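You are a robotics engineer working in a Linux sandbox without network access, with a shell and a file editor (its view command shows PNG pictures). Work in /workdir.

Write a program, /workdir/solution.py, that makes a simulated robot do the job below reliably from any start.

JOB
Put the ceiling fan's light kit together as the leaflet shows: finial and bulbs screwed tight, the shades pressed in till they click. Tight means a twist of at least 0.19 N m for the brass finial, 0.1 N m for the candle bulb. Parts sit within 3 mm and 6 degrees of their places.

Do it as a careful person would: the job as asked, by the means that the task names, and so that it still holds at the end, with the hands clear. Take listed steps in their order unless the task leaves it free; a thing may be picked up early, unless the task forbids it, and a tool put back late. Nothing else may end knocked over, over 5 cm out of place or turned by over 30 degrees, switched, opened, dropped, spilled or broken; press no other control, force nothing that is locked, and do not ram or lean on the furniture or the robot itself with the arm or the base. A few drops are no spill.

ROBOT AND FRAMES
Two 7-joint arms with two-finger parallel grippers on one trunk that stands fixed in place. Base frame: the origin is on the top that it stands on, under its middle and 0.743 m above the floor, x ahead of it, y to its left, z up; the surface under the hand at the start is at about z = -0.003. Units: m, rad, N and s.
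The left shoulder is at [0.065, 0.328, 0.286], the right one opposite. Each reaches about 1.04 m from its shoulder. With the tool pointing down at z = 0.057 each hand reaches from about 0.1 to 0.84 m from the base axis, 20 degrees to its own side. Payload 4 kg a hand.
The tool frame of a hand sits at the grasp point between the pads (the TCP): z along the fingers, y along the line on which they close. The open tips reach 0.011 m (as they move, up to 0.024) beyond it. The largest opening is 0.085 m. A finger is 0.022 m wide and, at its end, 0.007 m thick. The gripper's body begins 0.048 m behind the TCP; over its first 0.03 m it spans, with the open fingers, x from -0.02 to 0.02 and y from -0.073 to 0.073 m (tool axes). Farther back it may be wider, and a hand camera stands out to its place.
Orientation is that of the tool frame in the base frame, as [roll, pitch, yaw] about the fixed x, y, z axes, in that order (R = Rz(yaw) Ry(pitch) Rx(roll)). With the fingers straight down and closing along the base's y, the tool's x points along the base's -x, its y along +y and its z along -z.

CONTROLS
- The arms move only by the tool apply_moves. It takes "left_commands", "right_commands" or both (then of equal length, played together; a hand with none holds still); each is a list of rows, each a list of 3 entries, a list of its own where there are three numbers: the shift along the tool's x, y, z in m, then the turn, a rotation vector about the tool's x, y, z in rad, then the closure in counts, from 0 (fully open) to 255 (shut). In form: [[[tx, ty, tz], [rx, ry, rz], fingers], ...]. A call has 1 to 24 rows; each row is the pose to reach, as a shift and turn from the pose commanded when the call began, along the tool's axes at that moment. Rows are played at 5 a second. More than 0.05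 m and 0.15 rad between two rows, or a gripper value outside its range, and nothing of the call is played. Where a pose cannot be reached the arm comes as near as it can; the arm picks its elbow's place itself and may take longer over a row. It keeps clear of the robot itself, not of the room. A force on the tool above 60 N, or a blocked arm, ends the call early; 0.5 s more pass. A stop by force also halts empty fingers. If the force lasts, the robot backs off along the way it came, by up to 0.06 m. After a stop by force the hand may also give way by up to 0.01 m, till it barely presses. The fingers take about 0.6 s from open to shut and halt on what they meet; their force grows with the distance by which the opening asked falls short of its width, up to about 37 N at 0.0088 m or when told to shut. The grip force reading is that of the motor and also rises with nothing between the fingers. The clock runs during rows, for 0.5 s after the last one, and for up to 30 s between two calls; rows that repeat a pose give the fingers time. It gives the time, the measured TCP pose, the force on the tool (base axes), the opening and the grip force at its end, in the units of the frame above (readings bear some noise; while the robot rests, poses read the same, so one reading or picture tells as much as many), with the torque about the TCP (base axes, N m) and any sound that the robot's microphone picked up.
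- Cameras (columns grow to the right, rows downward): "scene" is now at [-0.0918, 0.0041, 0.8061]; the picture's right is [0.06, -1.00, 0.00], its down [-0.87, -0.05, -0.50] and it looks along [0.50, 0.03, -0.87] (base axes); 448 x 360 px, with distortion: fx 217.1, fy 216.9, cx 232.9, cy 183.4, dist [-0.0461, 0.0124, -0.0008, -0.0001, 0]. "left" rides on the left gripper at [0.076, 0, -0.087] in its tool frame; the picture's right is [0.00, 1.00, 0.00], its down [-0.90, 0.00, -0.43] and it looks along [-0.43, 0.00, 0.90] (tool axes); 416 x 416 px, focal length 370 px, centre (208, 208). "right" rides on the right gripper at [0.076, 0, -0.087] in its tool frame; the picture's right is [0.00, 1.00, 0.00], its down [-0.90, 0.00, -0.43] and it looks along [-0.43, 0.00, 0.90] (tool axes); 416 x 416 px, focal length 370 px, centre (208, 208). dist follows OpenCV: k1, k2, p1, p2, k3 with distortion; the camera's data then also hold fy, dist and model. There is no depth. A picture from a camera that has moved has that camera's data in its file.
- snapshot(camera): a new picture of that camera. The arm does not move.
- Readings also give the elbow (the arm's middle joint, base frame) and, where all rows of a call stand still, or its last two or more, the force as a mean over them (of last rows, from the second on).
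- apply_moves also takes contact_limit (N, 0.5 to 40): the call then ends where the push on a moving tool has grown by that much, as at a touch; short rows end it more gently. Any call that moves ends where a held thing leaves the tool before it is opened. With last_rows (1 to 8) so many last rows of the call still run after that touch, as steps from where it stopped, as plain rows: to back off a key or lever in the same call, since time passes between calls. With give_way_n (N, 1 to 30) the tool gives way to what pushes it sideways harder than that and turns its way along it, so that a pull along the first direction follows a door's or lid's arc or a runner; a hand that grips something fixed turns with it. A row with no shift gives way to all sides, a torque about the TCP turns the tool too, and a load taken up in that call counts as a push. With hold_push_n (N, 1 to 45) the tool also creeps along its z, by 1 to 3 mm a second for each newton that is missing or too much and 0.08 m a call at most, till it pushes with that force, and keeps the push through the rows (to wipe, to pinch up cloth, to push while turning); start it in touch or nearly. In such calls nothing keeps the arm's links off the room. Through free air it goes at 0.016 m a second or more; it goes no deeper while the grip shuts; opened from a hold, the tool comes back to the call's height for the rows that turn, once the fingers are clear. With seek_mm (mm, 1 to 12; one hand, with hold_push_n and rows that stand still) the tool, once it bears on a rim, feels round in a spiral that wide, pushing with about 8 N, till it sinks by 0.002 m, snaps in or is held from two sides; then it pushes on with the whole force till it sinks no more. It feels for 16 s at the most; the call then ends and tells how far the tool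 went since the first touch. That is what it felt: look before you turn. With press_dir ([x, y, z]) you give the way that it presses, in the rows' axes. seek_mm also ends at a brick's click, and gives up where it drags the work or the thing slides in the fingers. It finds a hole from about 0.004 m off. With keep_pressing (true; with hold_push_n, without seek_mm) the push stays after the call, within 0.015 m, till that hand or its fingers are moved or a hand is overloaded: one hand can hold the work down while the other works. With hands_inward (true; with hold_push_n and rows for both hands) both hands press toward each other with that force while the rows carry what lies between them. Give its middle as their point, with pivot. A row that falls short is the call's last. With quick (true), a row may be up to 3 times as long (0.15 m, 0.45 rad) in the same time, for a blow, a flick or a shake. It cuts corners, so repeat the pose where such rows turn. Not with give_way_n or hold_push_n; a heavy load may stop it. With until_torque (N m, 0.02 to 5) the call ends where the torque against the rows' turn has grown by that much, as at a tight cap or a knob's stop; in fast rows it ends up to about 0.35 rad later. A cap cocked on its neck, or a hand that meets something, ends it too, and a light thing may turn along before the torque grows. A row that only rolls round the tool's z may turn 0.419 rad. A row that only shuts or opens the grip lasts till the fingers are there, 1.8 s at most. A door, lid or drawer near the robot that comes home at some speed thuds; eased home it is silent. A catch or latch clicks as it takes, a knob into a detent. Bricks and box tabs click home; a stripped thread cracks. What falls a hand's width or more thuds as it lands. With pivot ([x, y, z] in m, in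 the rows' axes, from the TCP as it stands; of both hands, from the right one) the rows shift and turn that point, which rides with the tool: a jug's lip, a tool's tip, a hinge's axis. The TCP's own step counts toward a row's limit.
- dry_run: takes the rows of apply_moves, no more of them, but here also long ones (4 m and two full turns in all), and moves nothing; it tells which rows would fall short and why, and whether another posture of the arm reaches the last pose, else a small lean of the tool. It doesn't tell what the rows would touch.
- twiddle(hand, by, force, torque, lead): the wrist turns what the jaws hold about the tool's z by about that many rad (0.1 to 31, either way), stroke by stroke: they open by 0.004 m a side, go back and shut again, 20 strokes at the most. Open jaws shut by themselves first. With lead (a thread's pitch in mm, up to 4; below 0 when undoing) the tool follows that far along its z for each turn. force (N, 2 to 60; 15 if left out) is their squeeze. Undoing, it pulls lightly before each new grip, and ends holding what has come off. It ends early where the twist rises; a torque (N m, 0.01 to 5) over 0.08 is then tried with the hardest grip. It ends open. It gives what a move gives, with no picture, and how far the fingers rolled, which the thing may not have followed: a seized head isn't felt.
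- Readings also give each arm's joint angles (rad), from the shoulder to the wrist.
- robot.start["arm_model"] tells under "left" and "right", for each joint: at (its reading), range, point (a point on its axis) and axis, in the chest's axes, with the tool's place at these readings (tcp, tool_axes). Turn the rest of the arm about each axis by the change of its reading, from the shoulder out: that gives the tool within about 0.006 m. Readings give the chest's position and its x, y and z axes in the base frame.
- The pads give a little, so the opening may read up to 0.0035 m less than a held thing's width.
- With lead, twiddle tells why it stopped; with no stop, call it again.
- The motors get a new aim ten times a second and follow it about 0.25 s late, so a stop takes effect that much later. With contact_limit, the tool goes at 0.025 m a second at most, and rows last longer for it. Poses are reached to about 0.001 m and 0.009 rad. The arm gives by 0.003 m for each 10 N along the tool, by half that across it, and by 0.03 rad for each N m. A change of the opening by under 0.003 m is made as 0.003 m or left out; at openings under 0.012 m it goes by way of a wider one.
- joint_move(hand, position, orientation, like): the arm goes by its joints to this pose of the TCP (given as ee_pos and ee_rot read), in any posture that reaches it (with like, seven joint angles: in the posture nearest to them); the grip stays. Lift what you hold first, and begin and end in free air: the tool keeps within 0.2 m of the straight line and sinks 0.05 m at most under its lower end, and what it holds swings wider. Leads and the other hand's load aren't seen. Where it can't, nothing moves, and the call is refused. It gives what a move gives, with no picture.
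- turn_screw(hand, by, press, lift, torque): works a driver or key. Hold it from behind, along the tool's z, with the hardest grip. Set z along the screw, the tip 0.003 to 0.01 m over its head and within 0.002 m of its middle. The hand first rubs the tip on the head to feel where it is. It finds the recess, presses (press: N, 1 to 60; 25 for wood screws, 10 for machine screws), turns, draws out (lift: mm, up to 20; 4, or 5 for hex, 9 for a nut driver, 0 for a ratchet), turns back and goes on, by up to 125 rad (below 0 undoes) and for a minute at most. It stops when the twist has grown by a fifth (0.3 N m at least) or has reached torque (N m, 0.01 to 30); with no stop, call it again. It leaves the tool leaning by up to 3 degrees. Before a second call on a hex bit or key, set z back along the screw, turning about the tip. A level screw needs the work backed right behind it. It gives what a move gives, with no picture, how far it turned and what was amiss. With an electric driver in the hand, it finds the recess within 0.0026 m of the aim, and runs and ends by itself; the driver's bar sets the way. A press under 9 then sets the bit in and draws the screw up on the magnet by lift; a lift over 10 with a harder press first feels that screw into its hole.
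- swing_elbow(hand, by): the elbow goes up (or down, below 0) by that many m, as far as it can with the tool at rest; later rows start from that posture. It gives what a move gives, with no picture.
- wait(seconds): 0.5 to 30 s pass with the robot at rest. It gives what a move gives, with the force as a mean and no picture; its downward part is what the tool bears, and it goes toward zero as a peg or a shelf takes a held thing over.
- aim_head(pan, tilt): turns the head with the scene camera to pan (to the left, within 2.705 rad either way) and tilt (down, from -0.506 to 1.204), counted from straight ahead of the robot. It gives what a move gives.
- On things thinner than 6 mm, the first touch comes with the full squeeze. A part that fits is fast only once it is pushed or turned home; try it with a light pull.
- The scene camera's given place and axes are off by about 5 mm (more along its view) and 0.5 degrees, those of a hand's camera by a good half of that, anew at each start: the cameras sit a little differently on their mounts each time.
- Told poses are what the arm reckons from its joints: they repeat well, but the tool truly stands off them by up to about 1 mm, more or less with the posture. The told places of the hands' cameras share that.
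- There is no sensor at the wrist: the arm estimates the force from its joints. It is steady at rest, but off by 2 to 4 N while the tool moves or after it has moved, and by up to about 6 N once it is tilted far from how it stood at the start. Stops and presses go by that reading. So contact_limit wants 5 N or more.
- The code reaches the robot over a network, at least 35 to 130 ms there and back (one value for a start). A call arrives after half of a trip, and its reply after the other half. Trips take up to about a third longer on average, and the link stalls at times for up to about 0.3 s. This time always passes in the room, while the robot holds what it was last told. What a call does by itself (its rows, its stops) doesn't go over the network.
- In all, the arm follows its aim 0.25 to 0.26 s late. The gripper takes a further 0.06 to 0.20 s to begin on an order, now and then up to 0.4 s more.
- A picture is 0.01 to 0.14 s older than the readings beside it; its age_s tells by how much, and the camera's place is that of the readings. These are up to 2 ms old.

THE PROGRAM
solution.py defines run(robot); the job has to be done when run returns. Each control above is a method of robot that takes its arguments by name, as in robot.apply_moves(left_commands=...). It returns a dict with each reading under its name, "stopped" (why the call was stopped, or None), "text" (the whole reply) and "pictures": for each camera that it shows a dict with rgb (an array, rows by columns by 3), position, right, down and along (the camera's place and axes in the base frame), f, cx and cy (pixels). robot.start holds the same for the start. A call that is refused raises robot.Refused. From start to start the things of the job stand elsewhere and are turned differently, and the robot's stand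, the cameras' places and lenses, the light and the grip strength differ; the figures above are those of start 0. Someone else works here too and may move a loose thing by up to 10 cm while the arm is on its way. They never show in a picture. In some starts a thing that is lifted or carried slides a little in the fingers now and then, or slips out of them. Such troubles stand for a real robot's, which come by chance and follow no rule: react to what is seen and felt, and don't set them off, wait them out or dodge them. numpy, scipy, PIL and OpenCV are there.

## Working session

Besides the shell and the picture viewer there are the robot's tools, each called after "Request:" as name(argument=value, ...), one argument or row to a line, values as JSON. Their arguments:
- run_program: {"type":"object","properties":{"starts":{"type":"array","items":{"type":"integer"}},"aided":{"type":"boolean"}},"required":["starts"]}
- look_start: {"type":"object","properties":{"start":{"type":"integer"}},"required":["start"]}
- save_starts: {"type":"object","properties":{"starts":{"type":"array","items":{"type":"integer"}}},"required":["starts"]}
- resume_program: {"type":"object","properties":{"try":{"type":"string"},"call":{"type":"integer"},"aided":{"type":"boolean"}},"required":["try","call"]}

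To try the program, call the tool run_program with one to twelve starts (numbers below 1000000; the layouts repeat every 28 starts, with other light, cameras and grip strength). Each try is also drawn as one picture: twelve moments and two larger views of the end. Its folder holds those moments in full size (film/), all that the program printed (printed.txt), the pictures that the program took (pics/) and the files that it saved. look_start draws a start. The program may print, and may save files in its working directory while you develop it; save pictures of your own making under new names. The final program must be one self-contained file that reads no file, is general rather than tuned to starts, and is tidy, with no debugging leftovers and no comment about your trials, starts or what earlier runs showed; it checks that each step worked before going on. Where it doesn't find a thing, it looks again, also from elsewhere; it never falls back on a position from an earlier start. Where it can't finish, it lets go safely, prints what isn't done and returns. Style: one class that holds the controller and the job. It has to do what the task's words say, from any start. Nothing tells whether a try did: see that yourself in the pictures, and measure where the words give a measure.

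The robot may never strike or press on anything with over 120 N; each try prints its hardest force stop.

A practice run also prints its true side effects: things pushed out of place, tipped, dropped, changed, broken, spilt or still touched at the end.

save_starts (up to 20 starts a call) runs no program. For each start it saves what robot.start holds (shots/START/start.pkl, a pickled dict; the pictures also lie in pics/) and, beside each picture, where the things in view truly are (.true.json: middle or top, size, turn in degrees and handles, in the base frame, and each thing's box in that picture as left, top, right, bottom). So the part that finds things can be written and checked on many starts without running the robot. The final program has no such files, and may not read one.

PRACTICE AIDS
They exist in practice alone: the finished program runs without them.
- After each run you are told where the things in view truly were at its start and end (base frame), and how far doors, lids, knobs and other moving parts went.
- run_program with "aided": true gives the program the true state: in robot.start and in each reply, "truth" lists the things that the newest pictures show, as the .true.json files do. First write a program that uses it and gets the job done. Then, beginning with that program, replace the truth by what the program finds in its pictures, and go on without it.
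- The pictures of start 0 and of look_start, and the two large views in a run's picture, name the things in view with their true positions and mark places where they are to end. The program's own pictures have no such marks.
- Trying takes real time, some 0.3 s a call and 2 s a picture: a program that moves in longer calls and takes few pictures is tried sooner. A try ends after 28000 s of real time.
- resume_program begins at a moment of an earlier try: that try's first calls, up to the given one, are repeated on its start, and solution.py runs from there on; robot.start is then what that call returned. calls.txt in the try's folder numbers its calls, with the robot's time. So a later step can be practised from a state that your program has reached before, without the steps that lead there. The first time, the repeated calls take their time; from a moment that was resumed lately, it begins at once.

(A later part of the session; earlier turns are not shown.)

```bash
cd /workdir && cat dev/build.sh dev/hooks.py dev/off.py dev/sub.py dev/mkstate.py; cat tmp/t.sh tmp/sv.py tmp/tr.py; ls runs | tail -20; nproc
```

```text
#!/bin/bash
# usage: build.sh [final | STOP_AFTER MAX_SETBACKS [RESUME]]
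cd /workdir; cat src/*.py > solution.py
if [ "$1" != final ]; then printf '\n\nSTOP_AFTER, MAX_SETBACKS, RESUME = %s, %s, "%s"\n' ${1:-99} ${2:-99} "${3:+/workdir/$3}" >> solution.py; cat dev/hooks.py >> solution.py; fi
python3 -m py_compile solution.py && wc -l solution.py


# ---------------------------------------------------------------- DEV HOOKS
import pickle, time, copy, traceback
np.set_printoptions(precision=4, suppress=True, linewidth=200)
_T = open('trace.txt', 'w'); _V = open('views.pkl', 'wb'); _D = [0]; _N = [0]; _TR = [None]; _C0 = time.process_time()
def _log(k, *a):
    print('%6.1f %5.0f ' % (k.now['t'], time.process_time() - _C0) + ' ' * _D[0] + ' '.join(str(x) for x in a), file=_T, flush=True)
def _fmt(k, x):
    if isinstance(x, Record):
        if hasattr(x, 'kind'):
            m = k.middle(x); e = ''
            c = [np.array(t['centre']) - m for t in (_TR[0] or []) if t['name'].endswith(x.kind)]
            if c: e = ' err' + str(np.round(min(c, key=np.linalg.norm) * 1e3, 1))
            return '<%s %s %s %.2f%s>' % (x.kind, m, np.round(x.R[:, 2 if x.kind in SECTION else 0], 2), x.score, e)
        if hasattr(x, 'rgb'): return 'v%d' % x.n
        if hasattr(x, 'direct'):
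            if not hasattr(x, 'hand'): return 'noplan'
            R = x.part.R @ x.held.R.T
            return 'plan(%.1f %s direct=%s z=%s lean=%.0f)' % (x.worth, x.hand, x.direct, np.round(R[:, 2], 2), np.degrees(np.arccos(np.clip(-x.held.R[2, 2], -1, 1))))
        return 'rec'
    if isinstance(x, (list, tuple)): return '[' + ' '.join(_fmt(k, y) for y in x) + ']' if len(x) < 5 else '[..]'
    if isinstance(x, np.ndarray): return str(x) if x.size <= 7 else '.'
    if isinstance(x, float): return '%.4f' % x
    return str(x)[:90]
def _wrap(name, post=None, pre=False):
    f = getattr(LightKit, name)
    def g(k, *a, **kw):
        if pre: _log(k, '>' + name, *[_fmt(k, x) for x in a]); _D[0] += 1
        try: r = f(k, *a, **kw)
        except Exception as e:
            _log(k, '!' + name, repr(e)[:300]); raise
        finally: _D[0] -= pre
        if post: post(k, r, *a, **kw)
        elif not pre or r is not None: _log(k, name, *[_fmt(k, x) for x in a], '->', _fmt(k, r))
        return r
    setattr(LightKit, name, g)
def _state(k): return {n: v for n, v in vars(k).items() if n not in ('robot', 'now')}, {n: v for n, v in k.now.items() if n != 'pictures'}
class _Spy:
    def __init__(s, r): s.r = r; s.n = 0
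    def __getattr__(s, n):
        f = getattr(s.r, n)
        if n in ('start', 'Refused'): return f
        def g(**kw):
            s.last = f(**kw); s.n += 1; return s.last
        return g
def _snap(k, v, hand):
    v.n = _N[0]; _N[0] += 1; r = k.robot.last; _TR[0] = r.get('truth')
    pickle.dump(dict(n=v.n, hand=hand, pic=r['pictures'][hand], balls=v.balls, truth=r.get('truth'), state=_state(k)), _V); _V.flush()
    _log(k, 'snap', hand, 'v%d' % v.n, np.round(v.at, 3), np.round(v.axes[:, 2], 2))
def _call(k, r, control, **kw):
    h = kw.get('hand') or ('left' if 'left_commands' in kw else 'right'); n = k.now
    e = ' dq %.2f' % np.abs(k.joints(h) - kw['like']).max() + ' q' + str(np.round(k.joints(h), 2)) if 'like' in kw else ' F%s M%s w%s rows%d' % (n[h + '_ft_force'], n[h + '_moment'][2], n[h + '_gripper_width'], len(kw.get(h + '_commands', [])))
    _log(k, '#%d' % k.robot.n, control[:5], h[0], n[h + '_ee_pos'], e, (r or '')[:110], n.get('heard') or '')
def _move(k, r, hand, p, R, **kw):
    e = k.pose(hand)[0] - p
    if np.linalg.norm(e) > 0.0008: _log(k, '   off', np.round(e * 1e3, 1))
_wrap('snap', _snap); _wrap('call', _call); _wrap('move', _move)
_find = LightKit.find; _refit = LightKit.refit
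_wrap('refit', lambda k, r, t, views, *a: _log(k, 'refit', _fmt(k, t), _fmt(k, views), r))
_refit2 = LightKit.refit
def _quiet(k, *a):
    LightKit.refit = _refit
    try: return _find(k, *a)
    finally: LightKit.refit = _refit2
LightKit.find = _quiet
_wrap('find', lambda k, r, kind, *a: [_log(k, 'found', _fmt(k, t)) for t in r[:6]] or _log(k, 'found no', kind))
for _n in ('plan', 'gauge', 'has_dropped', 'measure_load'): _wrap(_n)
for _n in ('fetch', 'set_in', 'screw', 'press', 'put_down', 'take_stock', 'get_ready', 'search', 'hold_fitter', 'withdraw', 'let_go'): _wrap(_n, pre=True)
_step = LightKit.next_step
def _next(k):
    pickle.dump(_state(k)[0], open('state%d.pkl' % k.robot.n, 'wb')); _log(k, 'STEP at call', k.robot.n, 'scale %.3f table %.4f' % (k.scale, k.table))
    if len(k.done) >= STOP_AFTER: raise SystemExit
    return _step(k)
LightKit.next_step = _next
_stock = LightKit.take_stock; _S = [0]
def _st(k):
    _S[0] += 1
    if _S[0] > MAX_SETBACKS: raise SystemExit
    return _stock(k)
LightKit.take_stock = _st
def run(robot):
    robot = _Spy(robot)
    if RESUME:
        k = LightKit.__new__(LightKit); vars(k).update(pickle.load(open(RESUME, 'rb'))); k.robot, k.now = robot, robot.start
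        robot.n = int(RESUME.split('state')[-1][:-4])
        if 'left_ee_pos' not in k.now: k.now = robot.wait(seconds=0.5)
        LightKit.get_ready = lambda k: None
    else: k = LightKit(robot)
    try: k.assemble()
    except SystemExit: print('stopped early')
    except Exception: print(traceback.format_exc()[-900:]); _log(k, traceback.format_exc())
    print('t', k.now['t'], 'cpu %.0f' % (time.process_time() - _C0), 'calls', robot.n, 'pics', _N[0], 'undone', k.undone())
"""offline helpers"""
import pickle,json,glob,time,sys,os
os.environ['OMP_NUM_THREADS']='1'; os.environ['OPENBLAS_NUM_THREADS']='1'
sys.path.insert(0,'/workdir/tmp')
from mont import mont
_src=''.join(open(f).read() for f in sorted(glob.glob('/workdir/src/*.py'))); open('/workdir/tmp/all.py','w').write(_src)
exec(compile(_src,'/workdir/tmp/all.py','exec'))
cv2.setNumThreads(1)
np.set_printoptions(precision=4,suppress=True,linewidth=170)
STARTS=[0,1,2,4,5,6,7,8,9,10,12,13]
def truth(st): return json.load(open(f'/workdir/shots/{st}/pics/000_scene.true.json'))['things']
def bare():
    k=LightKit.__new__(LightKit); k.scale=1.0; k.mounted={}; k.mount={c:np.zeros(6) for c in ('left','right','scene')}; k.table=0.0; k.loose=[]; k.fitter=None; k.leaflet=None
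    return k
def dev(k,v):
    if 'tool' in v:
        b=hand_balls(v.get('width',0.085)); b[:,:3]=b[:,:3]@v['tool'][1].T+v['tool'][0]
    else: b=np.zeros((0,4))
    w=k.develop(v['cam'],v,b); w.tag=v['tag']; w.raw=v['rgb']; w.truth=v.get('truth'); return w
def load(st,run='008'):
    k=bare(); T=truth(st); k.scale=T[0]['size'][0]/0.185; k.table=T[0]['foot_top_z'][0]
    k.fitter=k.thing('fitter',np.r_[T[0]['centre'][:2],k.table],turn(UP*np.radians(T[0]['yaw']+45)))
    return k,[dev(k,v) for v in pickle.load(open(f'/workdir/runs/{run}_start{st}/views.pkl','rb'))],T
def draw(k,view,things,z=2,crop=None,size=None,label=''):
    im=cv2.resize(view.raw[...,::-1],None,fx=z,fy=z,interpolation=cv2.INTER_CUBIC)
    for t in things:
        _,px,_=k.contour(t,view,things,3)
        for u in (px+0.5)*z-0.5: cv2.circle(im,(int(round(u[0])),int(round(u[1]))),1 if z>=2 else 0,{'bulb':(0,0,255),'holder':(0,255,0)}.get(t.kind,(255,0,0)),-1)
    if crop is not None:
        c=(k.project(view,crop[0])+0.5)*z; r=int(crop[1]*view.f/np.linalg.norm(view.at-crop[0])*z)
        im=cv2.getRectSubPix(im,(2*r,2*r),(float(c[0]),float(c[1])))
    if size: im=cv2.resize(im,(size,size),interpolation=cv2.INTER_AREA)
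    cv2.putText(im,label,(2,14),0,0.5,(255,255,0),2)
    return im
FLAT=[0.01,0.01,0.01,0,0,0.1]
def stream(f):
    out=[]; f=open(f,'rb')
    while True:
        try: out.append(pickle.load(f))
        except Exception: return out
def rundir(r,st=None): return glob.glob(f'/workdir/runs/{int(r):03d}_start{"*" if st is None else st}')[0]
def revive(rec):
    import copy
    k=LightKit.__new__(LightKit); vars(k).update(copy.deepcopy(rec['state'][0])); k.now=rec['state'][1]; return k
def view(rec):
    k=revive(rec); k.robot=Record(snapshot=lambda camera:{'pictures':{camera:rec['pic']}}); v=k.snap(rec['hand']); v.raw=rec['pic']['rgb']; v.truth=rec['truth']; v.n=rec['n']; return v
def sub(f,a,b,n=1):
    f='/workdir/src/'+{'a':'a_head','b':'b_arm','c':'c_see','d':'d_find','e':'e_job'}[f]+'.py' if len(f)==1 else f
    s=open(f).read(); assert a in s,(f,a); open(f,'w').write(s.replace(a,b) if n==0 else s.replace(a,b,n))
def redef(f,name,text):
    """replace a whole method"""
    import re
    f='/workdir/src/'+{'a':'a_head','b':'b_arm','c':'c_see','d':'d_find','e':'e_job'}[f]+'.py'
    s=open(f).read(); a=s.index('    def %s('%name); m=re.search(r'\n\n(    def |    @|    # ---|\ndef )',s[a:]); b=a+m.start()+1 if m else len(s)
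    open(f,'w').write(s[:a]+text.strip('\n')+'\n'+s[b:] if text else s[:a]+s[b+1:])
# mkstate.py RUN START vN CALL : state at snapshot vN -> runs/X/stateCALL.pkl
exec(open('/workdir/dev/off.py').read())
d=rundir(sys.argv[1],sys.argv[2]); r=stream(d+'/views.pkl')[int(sys.argv[3])]; t=r['state'][1]['t']
n=[l.split()[0] for l in open(d+'/calls.txt') if 'snap' in l and abs(float(l.split()[1])-t)<0.11][0]
pickle.dump(r['state'][0],open(f'{d}/state{n}.pkl','wb')); print(f'{d[9:]}/state{n}.pkl')
#!/bin/bash
# t.sh RUN START FROM_T TO_T [grep -v pattern] : compact trace between two robot times
f=$(printf '/workdir/runs/%03d_start%s/trace.txt' $1 $2)
awk -v a=$3 -v b=$4 '$1>=a && $1<=b' $f | grep -v "${5:-#[0-9]* joint}" | sed 's/stopped in row/row/; s/; the commanded.*one *//; s/; the commanded.*//; s/  */ /g' | cut -c1-${W:-190}
# sv.py RUN START cols zoom n1 n2 ... : views with the beliefs held at the NEXT snapshot (suffix 'b' = before, 'r' = raw)
exec(open('/workdir/dev/off.py').read())
S=stream(rundir(sys.argv[1],sys.argv[2])+'/views.pkl'); ims=[]
for a in sys.argv[5:]:
    n=int(a.rstrip('br')); v=view(S[n]); k=revive(S[n if a[-1]=='b' else min(n+1,len(S)-1)]); k.now=S[n]['state'][1]
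    T=[] if a[-1]=='r' else [t for t in k.things() if t.kind not in('mast','column')]+[k.load(h) for h in HANDS if k.held[h]]
    ims.append(draw(k,v,T,float(sys.argv[4]),label=f'v{n} {v.hand}'))
cv2.imwrite('/workdir/tmp/v.png',mont(ims,int(sys.argv[3])))
# tr.py RUN START name : truth changes over the views
exec(open('/workdir/dev/off.py').read())
last=None
for r in stream(rundir(sys.argv[1],sys.argv[2])+'/views.pkl'):
    x=[(t['centre'],t['yaw'],t.get('tilt')) for t in r['truth'] or [] if t['name'].endswith(sys.argv[3])]
    if x: print('v%d t=%.0f'%(r['n'],r['state'][1]['t']),x if x!=last else '',end='\n' if x!=last else '; '); last=x
026_start7
027_start0
027_start3
027_start7
028_start0
028_start3
028_start7
029_start0
030_start0
031_start0
032_start0
033_start0
034_start0
035_start0
036_start0
037_start0
038_start0
038_start1
038_start2
038_start7
2
```

```bash
cd /workdir && dev/build.sh final
```

```text
1259 solution.py
```

Request:
run_program(
  starts=[7],
)

```text
start 7: the program ran to its end; ended at 1635 s after 684 calls; force stops 0; side effects: none; picture: runs/039_start7/film.png
truly, at the start (base frame, m): fan light fitter middle [0.528, 0.113, 0.034], turned -94.0 degrees; brass centre cover middle [0.305, 0.333, 0.008], turned 178.0 degrees; brass finial middle [0.188, 0.317, 0.01], turned -40.0 degrees; candle bulb middle [0.276, 0.242, 0.013], turned 129.0 degrees; candle bulb middle [0.316, 0.152, 0.013], turned 56.0 degrees; candle bulb middle [0.199, 0.258, 0.013], turned 52.0 degrees; candle bulb middle [0.232, 0.16, 0.013], turned 118.0 degrees; amber tulip shade middle [0.895, 0.397, 0.039], turned -99.0 degrees; amber tulip shade middle [0.762, 0.348, 0.039], turned 66.0 degrees; amber tulip shade middle [0.855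, 0.213, 0.039], turned -177.0 degrees; amber tulip shade middle [0.735, 0.186, 0.039], turned 10.0 degrees; fan light leaflet middle [0.555, -0.147, 0.124], turned -171.0 degrees; bulb board middle [0.265, 0.253, 0.002], turned 178.0 degrees
truly, at the end (base frame, m): fan light fitter middle [0.528, 0.113, 0.034], turned -100.0 degrees; brass centre cover middle [0.528, 0.114, 0.051], turned 142.0 degrees; brass finial middle [0.528, 0.113, 0.08], turned 174.0 degrees; candle bulb middle [0.473, 0.192, 0.086], turned -121.0 degrees; candle bulb middle [0.606, 0.168, 0.086], turned -54.0 degrees; candle bulb middle [0.449, 0.058, 0.086], turned -114.0 degrees; candle bulb middle [0.583, 0.034, 0.086], turned -35.0 degrees; amber tulip shade middle [0.449, 0.058, 0.077], turned 141.0 degrees; amber tulip shade middle [0.473, 0.192, 0.077], turned -61.0 degrees; amber tulip shade middle [0.583, 0.034, 0.077], turned 75.0 degrees; amber tulip shade middle [0.606, 0.168, 0.077], turned -38.0 degrees; keep carton long front flap middle [0.357, -0.671, 0.15], turned to 179.2 degrees (shut 0.0, open 190.0); keep carton short first flap middle [0.516, -0.463, 0.144], turned to 180.5 degrees (shut 0.0, open 190.0)
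truly, parts that move: keep carton short first flap turns from 0 (shut) to 190 (open) degrees: 180.5 at the start, 180.5 to 180.5 on the way, 180.5 at the end; keep carton long front flap turns from 0 (shut) to 190 (open) degrees: 179.2 at the start, 179.2 to 179.2 on the way, 179.2 at the end; keep carton long rear flap turns from 0 (shut) to 190 (open) degrees: 163.7 at the start, 163.7 to 163.7 on the way, 163.7 at the end
Setback: the bulb is not tight.
The light kit is put together.
```

```bash
cd /workdir && dev/build.sh 99 12
```

```text
1355 solution.py
```

Request:
run_program(
  starts=[4,5,6,8,9,10,12,13],
  aided=true,
)

```text
start 4: the program ran to its end; ended at 1421 s after 450 calls; force stops 0; side effects: fanlight bulb3 on the floor; picture: runs/040_start4/film.png
truly, at the start (base frame, m): fan light fitter middle [0.424, 0.008, 0.038], turned -177.0 degrees; brass centre cover middle [0.277, 0.243, 0.014], turned 176.0 degrees; brass finial middle [0.171, 0.236, 0.016], turned -6.0 degrees; candle bulb middle [0.216, 0.151, 0.019], turned 15.0 degrees; candle bulb middle [0.235, 0.094, 0.019], turned 89.0 degrees; candle bulb middle [0.073, 0.238, 0.013], turned 129.0 degrees; candle bulb middle [0.161, 0.07, 0.019], turned 87.0 degrees; amber tulip shade middle [0.874, 0.203, 0.044], turned -126.0 degrees; amber tulip shade middle [0.71, 0.208, 0.044], turned 131.0 degrees; amber tulip shade middle [0.807, 0.055, 0.044], turned 173.0 degrees; amber tulip shade middle [0.697, -0.077, 0.038], turned -68.0 degrees; fan light leaflet middle [0.372, -0.243, 0.131], turned 171.0 degrees; bulb board middle [0.237, 0.17, 0.009], turned 176.0 degrees; shade board middle [0.752, 0.124, 0.001], turned 173.0 degrees
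truly, at the end (base frame, m): fan light fitter middle [0.423, 0.01, 0.038], turned 180.0 degrees; brass centre cover middle [0.424, 0.01, 0.054], turned 143.0 degrees; brass finial middle [0.423, 0.01, 0.081], turned -96.0 degrees; candle bulb middle [0.36, 0.073, 0.086], turned -138.0 degrees; candle bulb middle [0.487, 0.073, 0.086], turned 42.0 degrees; candle bulb middle [0.073, 0.238, 0.013], turned 129.0 degrees; candle bulb middle [-0.208, 0.259, -0.727], turned 81.0 degrees; amber tulip shade middle [0.874, 0.203, 0.044], turned -126.0 degrees; amber tulip shade middle [0.71, 0.208, 0.044], turned 131.0 degrees; amber tulip shade middle [0.807, 0.055, 0.044], turned 173.0 degrees; amber tulip shade middle [0.697, -0.077, 0.038], turned -68.0 degrees; keep carton short first flap middle [0.36, -0.557, 0.172], turned to 160.5 degrees (shut 0.0, open 190.0); keep carton long front flap middle [0.174, -0.734, 0.186], turned to 150.1 degrees (shut 0.0, open 190.0); keep carton long rear flap middle [0.499, -0.772, 0.186], turned to 150.1 degrees (shut 0.0, open 190.0)
truly, parts that move: keep carton long front flap turns from 0 (shut) to 190 (open) degrees: 150.1 at the start, 150.1 to 150.1 on the way, 150.1 at the end; keep carton short first flap turns from 0 (shut) to 190 (open) degrees: 160.5 at the start, 160.5 to 160.5 on the way, 160.5 at the end; keep carton long rear flap turns from 0 (shut) to 190 (open) degrees: 150.1 at the start, 150.1 to 150.1 on the way, 150.1 at the end
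Setback: there is no clear way for the left arm.
Setback: there is no clear way for the left arm.
Setback: there is no clear way for the left arm.
Setback: there is no clear way for the left arm.
Setback: there is no clear way for the left arm.
Setback: there is no clear way for the left arm.
Setback: there is no clear way for the left arm.
Setback: there is no clear way for the left arm.
Setback: there is no clear way for the left arm.
Setback: there is no clear way for the left arm.
Not done: bulb, bulb, shade, shade, shade, shade.
t 1420.6 cpu 249 calls 448 pics 103 undone ['bulb', 'bulb', 'shade', 'shade', 'shade', 'shade']

start 5: the program ran to its end; ended at 1574 s after 653 calls; force stops 0; side effects: none; picture: runs/040_start5/film.png
truly, at the start (base frame, m): fan light fitter middle [0.465, 0.08, 0.041], turned -176.0 degrees; brass centre cover middle [0.304, 0.282, 0.016], turned 174.0 degrees; brass finial middle [0.191, 0.303, 0.018], turned -85.0 degrees; candle bulb middle [0.301, 0.179, 0.021], turned 57.0 degrees; candle bulb middle [0.251, 0.084, 0.021], turned -138.0 degrees; candle bulb middle [0.166, 0.191, 0.018], turned -147.0 degrees; candle bulb middle [0.172, 0.099, 0.021], turned 75.0 degrees; amber tulip shade middle [0.879, 0.247, 0.047], turned 60.0 degrees; amber tulip shade middle [0.728, 0.241, 0.047], turned -48.0 degrees; amber tulip shade middle [0.847, 0.067, 0.047], turned -59.0 degrees; amber tulip shade middle [0.712, 0.102, 0.047], turned 174.0 degrees; fan light leaflet middle [0.407, -0.224, 0.132], turned -178.0 degrees; bulb board middle [0.26, 0.206, 0.01], turned 174.0 degrees
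truly, at the end (base frame, m): fan light fitter middle [0.457, 0.082, 0.041], turned -180.0 degrees; brass centre cover middle [0.457, 0.082, 0.058], turned 155.0 degrees; brass finial middle [0.457, 0.082, 0.087], turned -148.0 degrees; candle bulb middle [0.39, 0.148, 0.092], turned 126.0 degrees; candle bulb middle [0.523, 0.015, 0.092], turned 112.0 degrees; candle bulb middle [0.39, 0.015, 0.092], turned -63.0 degrees; candle bulb middle [0.523, 0.149, 0.092], turned -72.0 degrees; amber tulip shade middle [0.523, 0.015, 0.084], turned -59.0 degrees; amber tulip shade middle [0.39, 0.148, 0.084], turned 84.0 degrees; amber tulip shade middle [0.39, 0.015, 0.084], turned -164.0 degrees; amber tulip shade middle [0.523, 0.149, 0.084], turned -126.0 degrees; keep carton short first flap middle [0.398, -0.546, 0.205], turned to 128.8 degrees (shut 0.0, open 190.0); keep carton long front flap middle [0.208, -0.713, 0.181], turned to 162.5 degrees (shut 0.0, open 190.0); keep carton long rear flap middle [0.548, -0.746, 0.193], turned to 150.1 degrees (shut 0.0, open 190.0)
truly, parts that move: keep carton short first flap turns from 0 (shut) to 190 (open) degrees: 128.8 at the start, 128.8 to 128.8 on the way, 128.8 at the end; keep carton long front flap turns from 0 (shut) to 190 (open) degrees: 162.5 at the start, 162.5 to 162.5 on the way, 162.5 at the end; keep carton long rear flap turns from 0 (shut) to 190 (open) degrees: 150.1 at the start, 150.1 to 150.1 on the way, 150.1 at the end
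The light kit is put together.
t 1574.1 cpu 122 calls 652 pics 133 undone []

start 6: the program ran to its end; ended at 2038 s after 860 calls; force stops 0; side effects: none; picture: runs/040_start6/film.png
truly, at the start (base frame, m): fan light fitter middle [0.486, 0.102, 0.034], turned 85.0 degrees; brass centre cover middle [0.321, 0.3, 0.009], turned -180.0 degrees; brass finial middle [0.192, 0.254, 0.006], turned 136.0 degrees; candle bulb middle [0.324, 0.203, 0.013], turned 81.0 degrees; candle bulb middle [0.277, 0.11, 0.014], turned -157.0 degrees; candle bulb middle [0.271, 0.193, 0.014], turned 56.0 degrees; candle bulb middle [0.218, 0.102, 0.013], turned 132.0 degrees; amber tulip shade middle [0.923, 0.321, 0.04], turned -78.0 degrees; amber tulip shade middle [0.731, 0.292, 0.04], turned 176.0 degrees; amber tulip shade middle [0.868, 0.118, 0.04], turned 169.0 degrees; amber tulip shade middle [0.722, 0.162, 0.04], turned 176.0 degrees; fan light leaflet middle [0.503, -0.171, 0.125], turned 165.0 degrees; bulb board middle [0.286, 0.221, 0.003], turned -180.0 degrees
truly, at the end (base frame, m): fan light fitter middle [0.486, 0.106, 0.034], turned 87.0 degrees; brass centre cover middle [0.486, 0.106, 0.05], turned 160.0 degrees; brass finial middle [0.486, 0.106, 0.078], turned -13.0 degrees; candle bulb middle [0.417, 0.045, 0.083], turned 46.0 degrees; candle bulb middle [0.555, 0.168, 0.083], turned 160.0 degrees; candle bulb middle [0.548, 0.038, 0.083], turned -104.0 degrees; candle bulb middle [0.424, 0.175, 0.083], turned 161.0 degrees; amber tulip shade middle [0.417, 0.045, 0.075], turned 128.0 degrees; amber tulip shade middle [0.555, 0.168, 0.075], turned -140.0 degrees; amber tulip shade middle [0.548, 0.038, 0.075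], turned 91.0 degrees; amber tulip shade middle [0.424, 0.175, 0.075], turned -6.0 degrees; keep carton short first flap middle [0.502, -0.513, 0.182], turned to 139.0 degrees (shut 0.0, open 190.0); keep carton long front flap middle [0.342, -0.699, 0.177], turned to 150.1 degrees (shut 0.0, open 190.0)
truly, parts that move: keep carton short first flap turns from 0 (shut) to 190 (open) degrees: 139 at the start, 139 to 139 on the way, 139 at the end; keep carton long front flap turns from 0 (shut) to 190 (open) degrees: 150.1 at the start, 150.1 to 150.1 on the way, 150.1 at the end; keep carton long rear flap turns from 0 (shut) to 190 (open) degrees: 154.2 at the start, 154.2 to 154.2 on the way, 154.2 at the end
Setback: the fingers did not get round the bulb.
Setback: the fingers did not get round the bulb.
Setback: the fingers did not get round the bulb.
Setback: the fingers did not get round the bulb.
Setback: the fingers did not get round the bulb.
Setback: the fingers did not get round the bulb.
Setback: the fingers did not get round the bulb.
Setback: the fitter is not where it was.
The light kit is put together.
t 2037.6 cpu 162 calls 859 pics 181 undone []

start 8: the program ran to its end; ended at 1761 s after 690 calls; force stops 0; side effects: none; picture: runs/040_start8/film.png
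truly, at the start (base frame, m): fan light fitter middle [0.484, 0.023, 0.039], turned -106.0 degrees; brass centre cover middle [0.289, 0.262, 0.013], turned 175.0 degrees; brass finial middle [0.205, 0.269, 0.02], turned 175.0 degrees; candle bulb middle [0.284, 0.197, 0.047], turned 175.0 degrees; candle bulb middle [0.192, 0.094, 0.018], turned -52.0 degrees; candle bulb middle [0.171, 0.227, 0.018], turned 89.0 degrees; candle bulb middle [0.267, 0.062, 0.018], turned 5.0 degrees; amber tulip shade middle [0.87, 0.211, 0.045], turned 82.0 degrees; amber tulip shade middle [0.698, 0.229, 0.045], turned -45.0 degrees; amber tulip shade middle [0.811, 0.088, 0.045], turned -6.0 degrees; amber tulip shade middle [0.72, -0.036, 0.039], turned -97.0 degrees; fan light leaflet middle [0.548, -0.252, 0.129], turned -174.0 degrees; bulb board middle [0.246, 0.185, 0.007], turned 175.0 degrees
truly, at the end (base frame, m): fan light fitter middle [0.476, 0.025, 0.039], turned -108.0 degrees; brass centre cover middle [0.476, 0.025, 0.056], turned 143.0 degrees; brass finial middle [0.476, 0.025, 0.084], turned -154.0 degrees; candle bulb middle [0.561, 0.069, 0.089], turned 38.0 degrees; candle bulb middle [0.433, 0.109, 0.089], turned -166.0 degrees; candle bulb middle [0.392, -0.018, 0.089], turned -35.0 degrees; candle bulb middle [0.52, -0.059, 0.089], turned -122.0 degrees; amber tulip shade middle [0.52, -0.059, 0.081], turned -5.0 degrees; amber tulip shade middle [0.561, 0.069, 0.081], turned -79.0 degrees; amber tulip shade middle [0.433, 0.109, 0.081], turned 97.0 degrees; amber tulip shade middle [0.392, -0.018, 0.081], turned 23.0 degrees; keep carton short first flap middle [0.393, -0.568, 0.194], turned to 132.8 degrees (shut 0.0, open 190.0); keep carton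 long front flap middle [0.207, -0.735, 0.163], turned to 173.5 degrees (shut 0.0, open 190.0); keep carton long rear flap middle [0.541, -0.764, 0.185], turned to 150.1 degrees (shut 0.0, open 190.0)
truly, parts that move: keep carton short first flap turns from 0 (shut) to 190 (open) degrees: 132.8 at the start, 132.8 to 132.8 on the way, 132.8 at the end; keep carton long front flap turns from 0 (shut) to 190 (open) degrees: 173.5 at the start, 173.5 to 173.5 on the way, 173.5 at the end; keep carton long rear flap turns from 0 (shut) to 190 (open) degrees: 150.1 at the start, 150.1 to 150.1 on the way, 150.1 at the end
Setback: there is no clear way for the left arm.
Setback: there is no clear way for the left arm.
The light kit is put together.
t 1760.6 cpu 213 calls 689 pics 150 undone []

start 9: the program ran to its end; ended at 1657 s after 669 calls; force stops 0; side effects: none; picture: runs/040_start9/film.png
truly, at the start (base frame, m): fan light fitter middle [0.482, 0.105, 0.033], turned -110.0 degrees; brass centre cover middle [0.274, 0.312, 0.008], turned 180.0 degrees; brass finial middle [0.2, 0.312, 0.009], turned 35.0 degrees; candle bulb middle [0.273, 0.246, 0.041], turned 180.0 degrees; candle bulb middle [0.229, 0.116, 0.013], turned 139.0 degrees; candle bulb middle [0.106, 0.22, 0.007], turned 65.0 degrees; candle bulb middle [0.027, 0.146, 0.007], turned -162.0 degrees; amber tulip shade middle [0.883, 0.252, 0.039], turned -2.0 degrees; amber tulip shade middle [0.691, 0.283, 0.039], turned 179.0 degrees; amber tulip shade middle [0.703, 0.035, 0.033], turned -85.0 degrees; amber tulip shade middle [0.765, 0.146, 0.039], turned -176.0 degrees; fan light leaflet middle [0.464, -0.201, 0.123], turned -179.0 degrees; bulb board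 middle [0.237, 0.231, 0.002], turned 180.0 degrees
truly, at the end (base frame, m): fan light fitter middle [0.483, 0.105, 0.033], turned -115.0 degrees; brass centre cover middle [0.484, 0.105, 0.05], turned 144.0 degrees; brass finial middle [0.483, 0.105, 0.079], turned -50.0 degrees; candle bulb middle [0.573, 0.138, 0.084], turned -139.0 degrees; candle bulb middle [0.451, 0.195, 0.084], turned -180.0 degrees; candle bulb middle [0.394, 0.072, 0.084], turned -20.0 degrees; candle bulb middle [0.516, 0.015, 0.084], turned -15.0 degrees; amber tulip shade middle [0.394, 0.072, 0.076], turned -120.0 degrees; amber tulip shade middle [0.573, 0.138, 0.076], turned -179.0 degrees; amber tulip shade middle [0.516, 0.015, 0.076], turned -158.0 degrees; amber tulip shade middle [0.451, 0.195, 0.076], turned 64.0 degrees; keep carton short first flap middle [0.433, -0.492, 0.209], turned to 135.6 degrees (shut 0.0, open 190.0); keep carton long front flap middle [0.239, -0.695, 0.18], turned to 170.1 degrees (shut 0.0, open 190.0); keep carton long rear flap middle [0.602, -0.701, 0.214], turned to 134.7 degrees (shut 0.0, open 190.0)
truly, parts that move: keep carton short first flap turns from 0 (shut) to 190 (open) degrees: 135.6 at the start, 135.6 to 135.6 on the way, 135.6 at the end; keep carton long front flap turns from 0 (shut) to 190 (open) degrees: 170.1 at the start, 170.1 to 170.1 on the way, 170.1 at the end; keep carton long rear flap turns from 0 (shut) to 190 (open) degrees: 134.7 at the start, 134.7 to 134.7 on the way, 134.7 at the end; keep carton short second flap turns from 0 (shut) to 190 (open) degrees: 120.1 at the start, 120.1 to 120.1 on the way, 120.1 at the end
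The light kit is put together.
t 1656.9 cpu 140 calls 668 pics 138 undone []

start 10: the program ran to its end; ended at 1587 s after 648 calls; force stops 0; side effects: none; picture: runs/040_start10/film.png
truly, at the start (base frame, m): fan light fitter middle [0.525, 0.158, 0.043], turned -171.0 degrees; brass centre cover middle [0.302, 0.342, 0.017], turned -174.0 degrees; brass finial middle [0.202, 0.282, 0.019], turned 47.0 degrees; candle bulb middle [0.308, 0.274, 0.051], turned -174.0 degrees; candle bulb middle [0.262, 0.078, 0.015], turned -27.0 degrees; candle bulb middle [0.195, 0.215, 0.021], turned -72.0 degrees; candle bulb middle [0.28, 0.215, 0.021], turned 155.0 degrees; amber tulip shade middle [0.854, 0.39, 0.049], turned -18.0 degrees; amber tulip shade middle [0.739, 0.368, 0.049], turned -180.0 degrees; amber tulip shade middle [0.881, 0.215, 0.049], turned -116.0 degrees; amber tulip shade middle [0.739, 0.247, 0.049], turned -180.0 degrees; fan light leaflet middle [0.619, -0.128, 0.131], turned -178.0 degrees; bulb board middle [0.272, 0.254, 0.01], turned -174.0 degrees
truly, at the end (base frame, m): fan light fitter middle [0.518, 0.158, 0.043], turned 180.0 degrees; brass centre cover middle [0.519, 0.157, 0.061], turned -93.0 degrees; brass finial middle [0.518, 0.158, 0.091], turned 48.0 degrees; candle bulb middle [0.589, 0.227, 0.096], turned -86.0 degrees; candle bulb middle [0.449, 0.228, 0.096], turned 62.0 degrees; candle bulb middle [0.588, 0.087, 0.096], turned 131.0 degrees; candle bulb middle [0.448, 0.088, 0.096], turned 0.0 degrees; amber tulip shade middle [0.449, 0.228, 0.087], turned -151.0 degrees; amber tulip shade middle [0.588, 0.087, 0.087], turned 136.0 degrees; amber tulip shade middle [0.448, 0.088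, 0.087], turned 137.0 degrees; amber tulip shade middle [0.589, 0.227, 0.087], turned 120.0 degrees; keep carton long front flap middle [0.381, -0.662, 0.174], turned to 174.6 degrees (shut 0.0, open 190.0); keep carton short first flap middle [0.544, -0.438, 0.181], turned to 162.8 degrees (shut 0.0, open 190.0)
truly, parts that move: keep carton short first flap turns from 0 (shut) to 190 (open) degrees: 162.8 at the start, 162.8 to 162.8 on the way, 162.8 at the end; keep carton long front flap turns from 0 (shut) to 190 (open) degrees: 174.6 at the start, 174.6 to 174.6 on the way, 174.6 at the end; keep carton long rear flap turns from 0 (shut) to 190 (open) degrees: 167.9 at the start, 167.9 to 167.9 on the way, 167.9 at the end
The light kit is put together.
t 1586.8 cpu 123 calls 646 pics 128 undone []

start 12: the program ran to its end; ended at 1990 s after 781 calls; force stops 0; side effects: none; picture: runs/040_start12/film.png
truly, at the start (base frame, m): fan light fitter middle [0.531, 0.192, 0.038], turned -55.0 degrees; brass centre cover middle [0.297, 0.357, 0.014], turned -174.0 degrees; brass finial middle [0.225, 0.339, 0.015], turned -11.0 degrees; candle bulb middle [0.318, 0.256, 0.018], turned 74.0 degrees; candle bulb middle [0.39, 0.171, 0.012], turned -6.0 degrees; candle bulb middle [0.214, 0.252, 0.018], turned 86.0 degrees; candle bulb middle [0.2, 0.185, 0.018], turned 103.0 degrees; amber tulip shade middle [0.872, 0.41, 0.045], turned 66.0 degrees; amber tulip shade middle [0.725, 0.374, 0.045], turned -173.0 degrees; amber tulip shade middle [0.88, 0.25, 0.045], turned -175.0 degrees; amber tulip shade middle [0.793, 0.117, 0.031], turned 20.0 degrees; fan light leaflet middle [0.533, -0.08, 0.13], turned -169.0 degrees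; bulb board middle [0.27, 0.275, 0.008], turned -174.0 degrees
truly, at the end (base frame, m): fan light fitter middle [0.528, 0.194, 0.038], turned -57.0 degrees; brass centre cover middle [0.528, 0.194, 0.055], turned 139.0 degrees; brass finial middle [0.528, 0.194, 0.083], turned -31.0 degrees; candle bulb middle [0.618, 0.175, 0.088], turned 29.0 degrees; candle bulb middle [0.508, 0.104, 0.088], turned -128.0 degrees; candle bulb middle [0.438, 0.213, 0.088], turned -143.0 degrees; candle bulb middle [0.547, 0.284, 0.088], turned 116.0 degrees; amber tulip shade middle [0.438, 0.213, 0.079], turned -115.0 degrees; amber tulip shade middle [0.547, 0.284, 0.079], turned -115.0 degrees; amber tulip shade middle [0.618, 0.175, 0.079], turned -90.0 degrees; amber tulip shade middle [0.793, 0.117, 0.031], turned 20.0 degrees; keep carton long front flap middle [0.423, -0.649, 0.184], turned to 157.1 degrees (shut 0.0, open 190.0); keep carton short first flap middle [0.569, -0.424, 0.167], turned to 169.5 degrees (shut 0.0, open 190.0)
truly, parts that move: keep carton long front flap turns from 0 (shut) to 190 (open) degrees: 157.1 at the start, 157.1 to 157.1 on the way, 157.1 at the end; keep carton short first flap turns from 0 (shut) to 190 (open) degrees: 169.5 at the start, 169.5 to 169.5 on the way, 169.5 at the end
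Setback: no hand can get at the shade.
Setback: no hand can get at the shade.
Setback: no hand can get at the shade.
Setback: no hand can get at the shade.
Setback: no hand can get at the shade.
Setback: no hand can get at the shade.
Setback: no hand can get at the shade.
Setback: no hand can get at the shade.
Setback: no hand can get at the shade.
Setback: no hand can get at the shade.
Setback: no hand can get at the shade.
Not done: shade.
t 1990.1 cpu 176 calls 780 pics 188 undone ['shade']

start 13: the program ran to its end; ended at 1682 s after 668 calls; force stops 0; side effects: none; picture: runs/040_start13/film.png
truly, at the start (base frame, m): fan light fitter middle [0.497, -0.001, 0.037], turned 89.0 degrees; brass centre cover middle [0.277, 0.288, 0.011], turned 176.0 degrees; brass finial middle [0.188, 0.294, 0.018], turned 176.0 degrees; candle bulb middle [0.272, 0.219, 0.046], turned 176.0 degrees; candle bulb middle [0.197, 0.113, 0.016], turned 53.0 degrees; candle bulb middle [0.213, 0.188, 0.016], turned 76.0 degrees; candle bulb middle [0.149, 0.154, 0.016], turned -75.0 degrees; amber tulip shade middle [0.85, 0.21, 0.043], turned -19.0 degrees; amber tulip shade middle [0.685, 0.233, 0.043], turned 175.0 degrees; amber tulip shade middle [0.807, 0.09, 0.043], turned 175.0 degrees; amber tulip shade middle [0.684, 0.12, 0.043], turned 91.0 degrees; fan light leaflet middle [0.405, -0.236, 0.125], turned 170.0 degrees; bulb board middle [0.233, 0.206, 0.005], turned 176.0 degrees
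truly, at the end (base frame, m): fan light fitter middle [0.482, -0.007, 0.037], turned 76.0 degrees; brass centre cover middle [0.481, -0.007, 0.055], turned 134.0 degrees; brass finial middle [0.482, -0.007, 0.086], turned 103.0 degrees; candle bulb middle [0.568, 0.044, 0.091], turned 127.0 degrees; candle bulb middle [0.431, 0.078, 0.091], turned 127.0 degrees; candle bulb middle [0.534, -0.093, 0.091], turned -178.0 degrees; candle bulb middle [0.397, -0.059, 0.091], turned 161.0 degrees; amber tulip shade middle [0.397, -0.059, 0.082], turned -154.0 degrees; amber tulip shade middle [0.431, 0.078, 0.082], turned 99.0 degrees; amber tulip shade middle [0.534, -0.093, 0.082], turned 105.0 degrees; amber tulip shade middle [0.568, 0.044, 0.082], turned 45.0 degrees; keep carton short first flap middle [0.38, -0.544, 0.169], turned to 152.3 degrees (shut 0.0, open 190.0); keep carton long front flap middle [0.209, -0.719, 0.178], turned to 145.9 degrees (shut 0.0, open 190.0); keep carton long rear flap middle [0.523, -0.744, 0.175], turned to 150.1 degrees (shut 0.0, open 190.0)
truly, parts that move: keep carton short first flap turns from 0 (shut) to 190 (open) degrees: 152.3 at the start, 152.3 to 152.3 on the way, 152.3 at the end; keep carton long front flap turns from 0 (shut) to 190 (open) degrees: 145.9 at the start, 145.9 to 145.9 on the way, 145.9 at the end; keep carton long rear flap turns from 0 (shut) to 190 (open) degrees: 150.1 at the start, 150.1 to 150.1 on the way, 150.1 at the end
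Setback: the fingers did not get round the bulb.
The light kit is put together.
t 1681.5 cpu 131 calls 666 pics 133 undone []
```

```bash
cd /workdir; ls -la --time-style=full-iso runs/039_start7 runs/040_start4 runs/040_start13 | head -60; python3 tmp/tr.py 40 4 bulb | cut -c1-400
```

```text
runs/039_start7:
total 1560
drwxr-xr-x  4 agent agent    4096 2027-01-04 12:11:26.310474612 +0000 .
drwxr-xr-x 73 agent agent    4096 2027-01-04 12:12:43.658477439 +0000 ..
-rw-r--r--  1 agent agent   15795 1970-01-01 00:00:00.000000000 +0000 calls.txt
drwxr-xr-x  2 agent agent    4096 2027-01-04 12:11:26.158474607 +0000 film
-rw-r--r--  1 agent agent 1476749 1970-01-01 00:00:00.000000000 +0000 film.png
drwxr-xr-x  2 agent agent   12288 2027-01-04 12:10:17.892809683 +0000 pics
-rw-r--r--  1 agent agent      63 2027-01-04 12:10:43.079731312 +0000 printed.txt
-rw-r--r--  1 agent agent   70635 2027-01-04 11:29:42.045251301 +0000 solution.py

runs/040_start13:
total 73652
drwxr-xr-x  4 agent agent     4096 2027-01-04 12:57:17.386575162 +0000 .
drwxr-xr-x 73 agent agent     4096 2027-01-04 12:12:43.658477439 +0000 ..
-rw-r--r--  1 agent agent    15511 1970-01-01 00:00:00.000000000 +0000 calls.txt
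drwxr-xr-x  2 agent agent     4096 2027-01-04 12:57:17.278575158 +0000 film
-rw-r--r--  1 agent agent  1514444 1970-01-01 00:00:00.000000000 +0000 film.png
drwxr-xr-x  2 agent agent    12288 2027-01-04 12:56:11.517670624 +0000 pics
-rw-r--r--  1 agent agent      126 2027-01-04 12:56:35.448900388 +0000 printed.txt
-rw-r--r--  1 agent agent    75784 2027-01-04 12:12:29.192262167 +0000 solution.py
-rw-r--r--  1 agent agent     9979 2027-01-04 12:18:39.372211952 +0000 state109.pkl
-rw-r--r--  1 agent agent    10504 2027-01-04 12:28:40.412906387 +0000 state174.pkl
-rw-r--r--  1 agent agent    11319 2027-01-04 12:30:15.037926947 +0000 state210.pkl
-rw-r--r--  1 agent agent    12016 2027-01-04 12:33:08.108908392 +0000 state245.pkl
-rw-r--r--  1 agent agent    12691 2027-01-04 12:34:24.628029081 +0000 state273.pkl
-rw-r--r--  1 agent agent    13559 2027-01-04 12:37:10.686531058 +0000 state309.pkl
-rw-r--r--  1 agent agent    14186 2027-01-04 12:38:00.296191876 +0000 state333.pkl
-rw-r--r--  1 agent agent    15032 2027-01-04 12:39:24.428567691 +0000 state362.pkl
-rw-r--r--  1 agent agent    15815 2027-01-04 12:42:17.512017755 +0000 state398.pkl
-rw-r--r--  1 agent agent     8250 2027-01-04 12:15:25.943583892 +0000 state41.pkl
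-rw-r--r--  1 agent agent    16373 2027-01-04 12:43:46.123199273 +0000 state427.pkl
-rw-r--r--  1 agent agent    17241 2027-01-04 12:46:18.387188257 +0000 state464.pkl
-rw-r--r--  1 agent agent    18230 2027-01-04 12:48:10.142555161 +0000 state500.pkl
-rw-r--r--  1 agent agent    18497 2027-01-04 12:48:46.844486049 +0000 state515.pkl
-rw-r--r--  1 agent agent    19312 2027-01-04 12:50:33.688243550 +0000 state548.pkl
-rw-r--r--  1 agent agent    19580 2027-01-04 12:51:06.650561612 +0000 state560.pkl
-rw-r--r--  1 agent agent    20912 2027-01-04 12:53:40.751347740 +0000 state601.pkl
-rw-r--r--  1 agent agent    21178 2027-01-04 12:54:11.684964557 +0000 state615.pkl
-rw-r--r--  1 agent agent    22425 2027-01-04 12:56:06.190572560 +0000 state653.pkl
-rw-r--r--  1 agent agent     9076 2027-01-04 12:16:57.783843747 +0000 state73.pkl
-rw-r--r--  1 agent agent    97807 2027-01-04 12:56:35.448900388 +0000 trace.txt
-rw-r--r--  1 agent agent 73322720 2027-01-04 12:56:11.522572755 +0000 views.pkl

runs/040_start4:
total 56840
drwxr-xr-x  4 agent agent     4096 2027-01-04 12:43:01.914543895 +0000 .
drwxr-xr-x 73 agent agent     4096 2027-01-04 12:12:43.658477439 +0000 ..
-rw-r--r--  1 agent agent    10215 1970-01-01 00:00:00.000000000 +0000 calls.txt
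drwxr-xr-x  2 agent agent     4096 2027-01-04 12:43:01.790543891 +0000 film
-rw-r--r--  1 agent agent  1501085 1970-01-01 00:00:00.000000000 +0000 film.png
drwxr-xr-x  2 agent agent    12288 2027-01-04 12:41:53.196911744 +0000 pics
-rw-r--r--  1 agent agent      636 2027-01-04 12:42:22.602832771 +0000 printed.txt
-rw-r--r--  1 agent agent    75784 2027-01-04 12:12:08.939399854 +0000 solution.py
-rw-r--r--  1 agent agent    10009 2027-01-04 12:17:55.649895828 +0000 state107.pkl
-rw-r--r--  1 agent agent    10792 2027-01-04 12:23:24.431887661 +0000 state162.pkl
-rw-r--r--  1 agent agent    10923 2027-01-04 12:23:39.448174686 +0000 state166.pkl
-rw-r--r--  1 agent agent    11826 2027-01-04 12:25:50.420369380 +0000 state214.pkl
-rw-r--r--  1 agent agent    12608 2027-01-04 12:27:48.522510512 +0000 state249.pkl
-rw-r--r--  1 agent agent    13769 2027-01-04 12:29:57.724467209 +0000 state287.pkl
v0 t=16 [([0.216, 0.151, 0.019], 15.0, 87), ([0.235, 0.094, 0.019], 89.0, 87), ([0.073, 0.238, 0.013], 129.0, 87), ([0.161, 0.07, 0.019], 87.0, 87)]
v1 t=19 ; v2 t=28 ; v3 t=35 ; v4 t=58 ; v5 t=62 ; v6 t=66 ; v7 t=76 ; v8 t=84 ; v9 t=88 ; v10 t=98 ; v11 t=103 ; v12 t=122 ; v13 t=126 ; v14 t=137 ; v15 t=142 ; v16 t=154 ; v17 t=159 ; v18 t=162 ; v19 t=174 [([0.214, 0.16, 0.019], 99.0, 87), ([0.222, 0.095, 0.019], 174.0, 87), ([0.073, 0.238, 0.013], 129.0, 87), ([-0.208, 0.259, -0.727], 81.0, 87)]
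v20 t=186 ; v21 t=197 ; v22 t=197 ; v23 t=203 ; v24 t=207 ; v25 t=221 ; v26 t=230 ; v27 t=239 ; v28 t=262 ; v29 t=274 ; v30 t=281 ; v31 t=281 ; v32 t=286 ; v33 t=289 ; v34 t=303 ; v35 t=315 ; v36 t=442 ; v37 t=450 ; v38 t=454 ; v39 t=465 ; v40 t=470 ; v41 t=481 ; v42 t=489 ; v43 t=511 [([0.214, 0.16, 0.019], 99.0, 87), ([0.484, 0.075, 0.195], -72.0, 1), ([0.073, 0.238, 0.013], 129.0, 87), ([-0.208
v44 t=516 [([0.214, 0.16, 0.019], 99.0, 87), ([0.484, 0.075, 0.113], -72.0, 1), ([0.073, 0.238, 0.013], 129.0, 87), ([-0.208, 0.259, -0.727], 81.0, 87)]
v45 t=526 ; v46 t=526 ; v47 t=530 [([0.214, 0.16, 0.019], 99.0, 87), ([0.484, 0.074, 0.09], -72.0, 0), ([0.073, 0.238, 0.013], 129.0, 87), ([-0.208, 0.259, -0.727], 81.0, 87)]
v48 t=542 [([0.214, 0.16, 0.019], 99.0, 87), ([0.483, 0.074, 0.114], -72.0, 0), ([0.073, 0.238, 0.013], 129.0, 87), ([-0.208, 0.259, -0.727], 81.0, 87)]
v49 t=552 ; v50 t=552 ; v51 t=556 [([0.214, 0.16, 0.019], 99.0, 87), ([0.486, 0.075, 0.09], -72.0, 0), ([0.073, 0.238, 0.013], 129.0, 87), ([-0.208, 0.259, -0.727], 81.0, 87)]
v52 t=561 ; v53 t=564 ; v54 t=578 ; v55 t=588 ; v56 t=639 [([0.214, 0.16, 0.019], 99.0, 87), ([0.487, 0.075, 0.086], 43.0, 0), ([0.073, 0.238, 0.013], 129.0, 87), ([-0.208, 0.259, -0.727], 81.0, 87)]
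v57 t=648 ; v58 t=667 ; v59 t=679 ; v60 t=694 ; v61 t=721 [([0.36, 0.071, 0.197], 109.0, 1), ([0.487, 0.075, 0.086], 43.0, 0), ([0.073, 0.238, 0.013], 129.0, 87), ([-0.208, 0.259, -0.727], 81.0, 87)]
v62 t=736 [([0.359, 0.072, 0.115], 109.0, 1), ([0.487, 0.075, 0.086], 43.0, 0), ([0.073, 0.238, 0.013], 129.0, 87), ([-0.208, 0.259, -0.727], 81.0, 87)]
v63 t=752 ; v64 t=752 ; v65 t=757 [([0.361, 0.073, 0.09], 109.0, 0), ([0.488, 0.075, 0.086], 43.0, 0), ([0.073, 0.238, 0.013], 129.0, 87), ([-0.208, 0.259, -0.727], 81.0, 87)]
v66 t=760 ; v67 t=776 ; v68 t=793 [([0.362, 0.073, 0.09], 109.0, 0), ([0.488, 0.075, 0.086], 43.0, 0), ([0.073, 0.238, 0.013], 129.0, 87), ([-0.208, 0.259, -0.727], 81.0, 87)]
v69 t=855 [([0.36, 0.073, 0.086], -138.0, 0), ([0.487, 0.073, 0.086], 42.0, 0), ([0.073, 0.238, 0.013], 129.0, 87), ([-0.208, 0.259, -0.727], 81.0, 87)]
v70 t=866 ; v71 t=882 ; v72 t=906 ; v73 t=912 ; v74 t=926 ; v75 t=950 ; v76 t=982 ; v77 t=988 ; v78 t=1000 ; v79 t=1019 ; v80 t=1042 ; v81 t=1049 ; v82 t=1071 ; v83 t=1095 ; v84 t=1098 ; v85 t=1117 ; v86 t=1150 ; v87 t=1159 ; v88 t=1173 ; v89 t=1198 ; v90 t=1220 ; v91 t=1228 ; v92 t=1244 ; v93 t=1270 ; v94 t=1277 ; v95 t=1292 ; v96 t=1318 ; v97 t=1323 ; v98 t=1336 ; v99 t=1358 ; v100 t=1381 ; v101
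```

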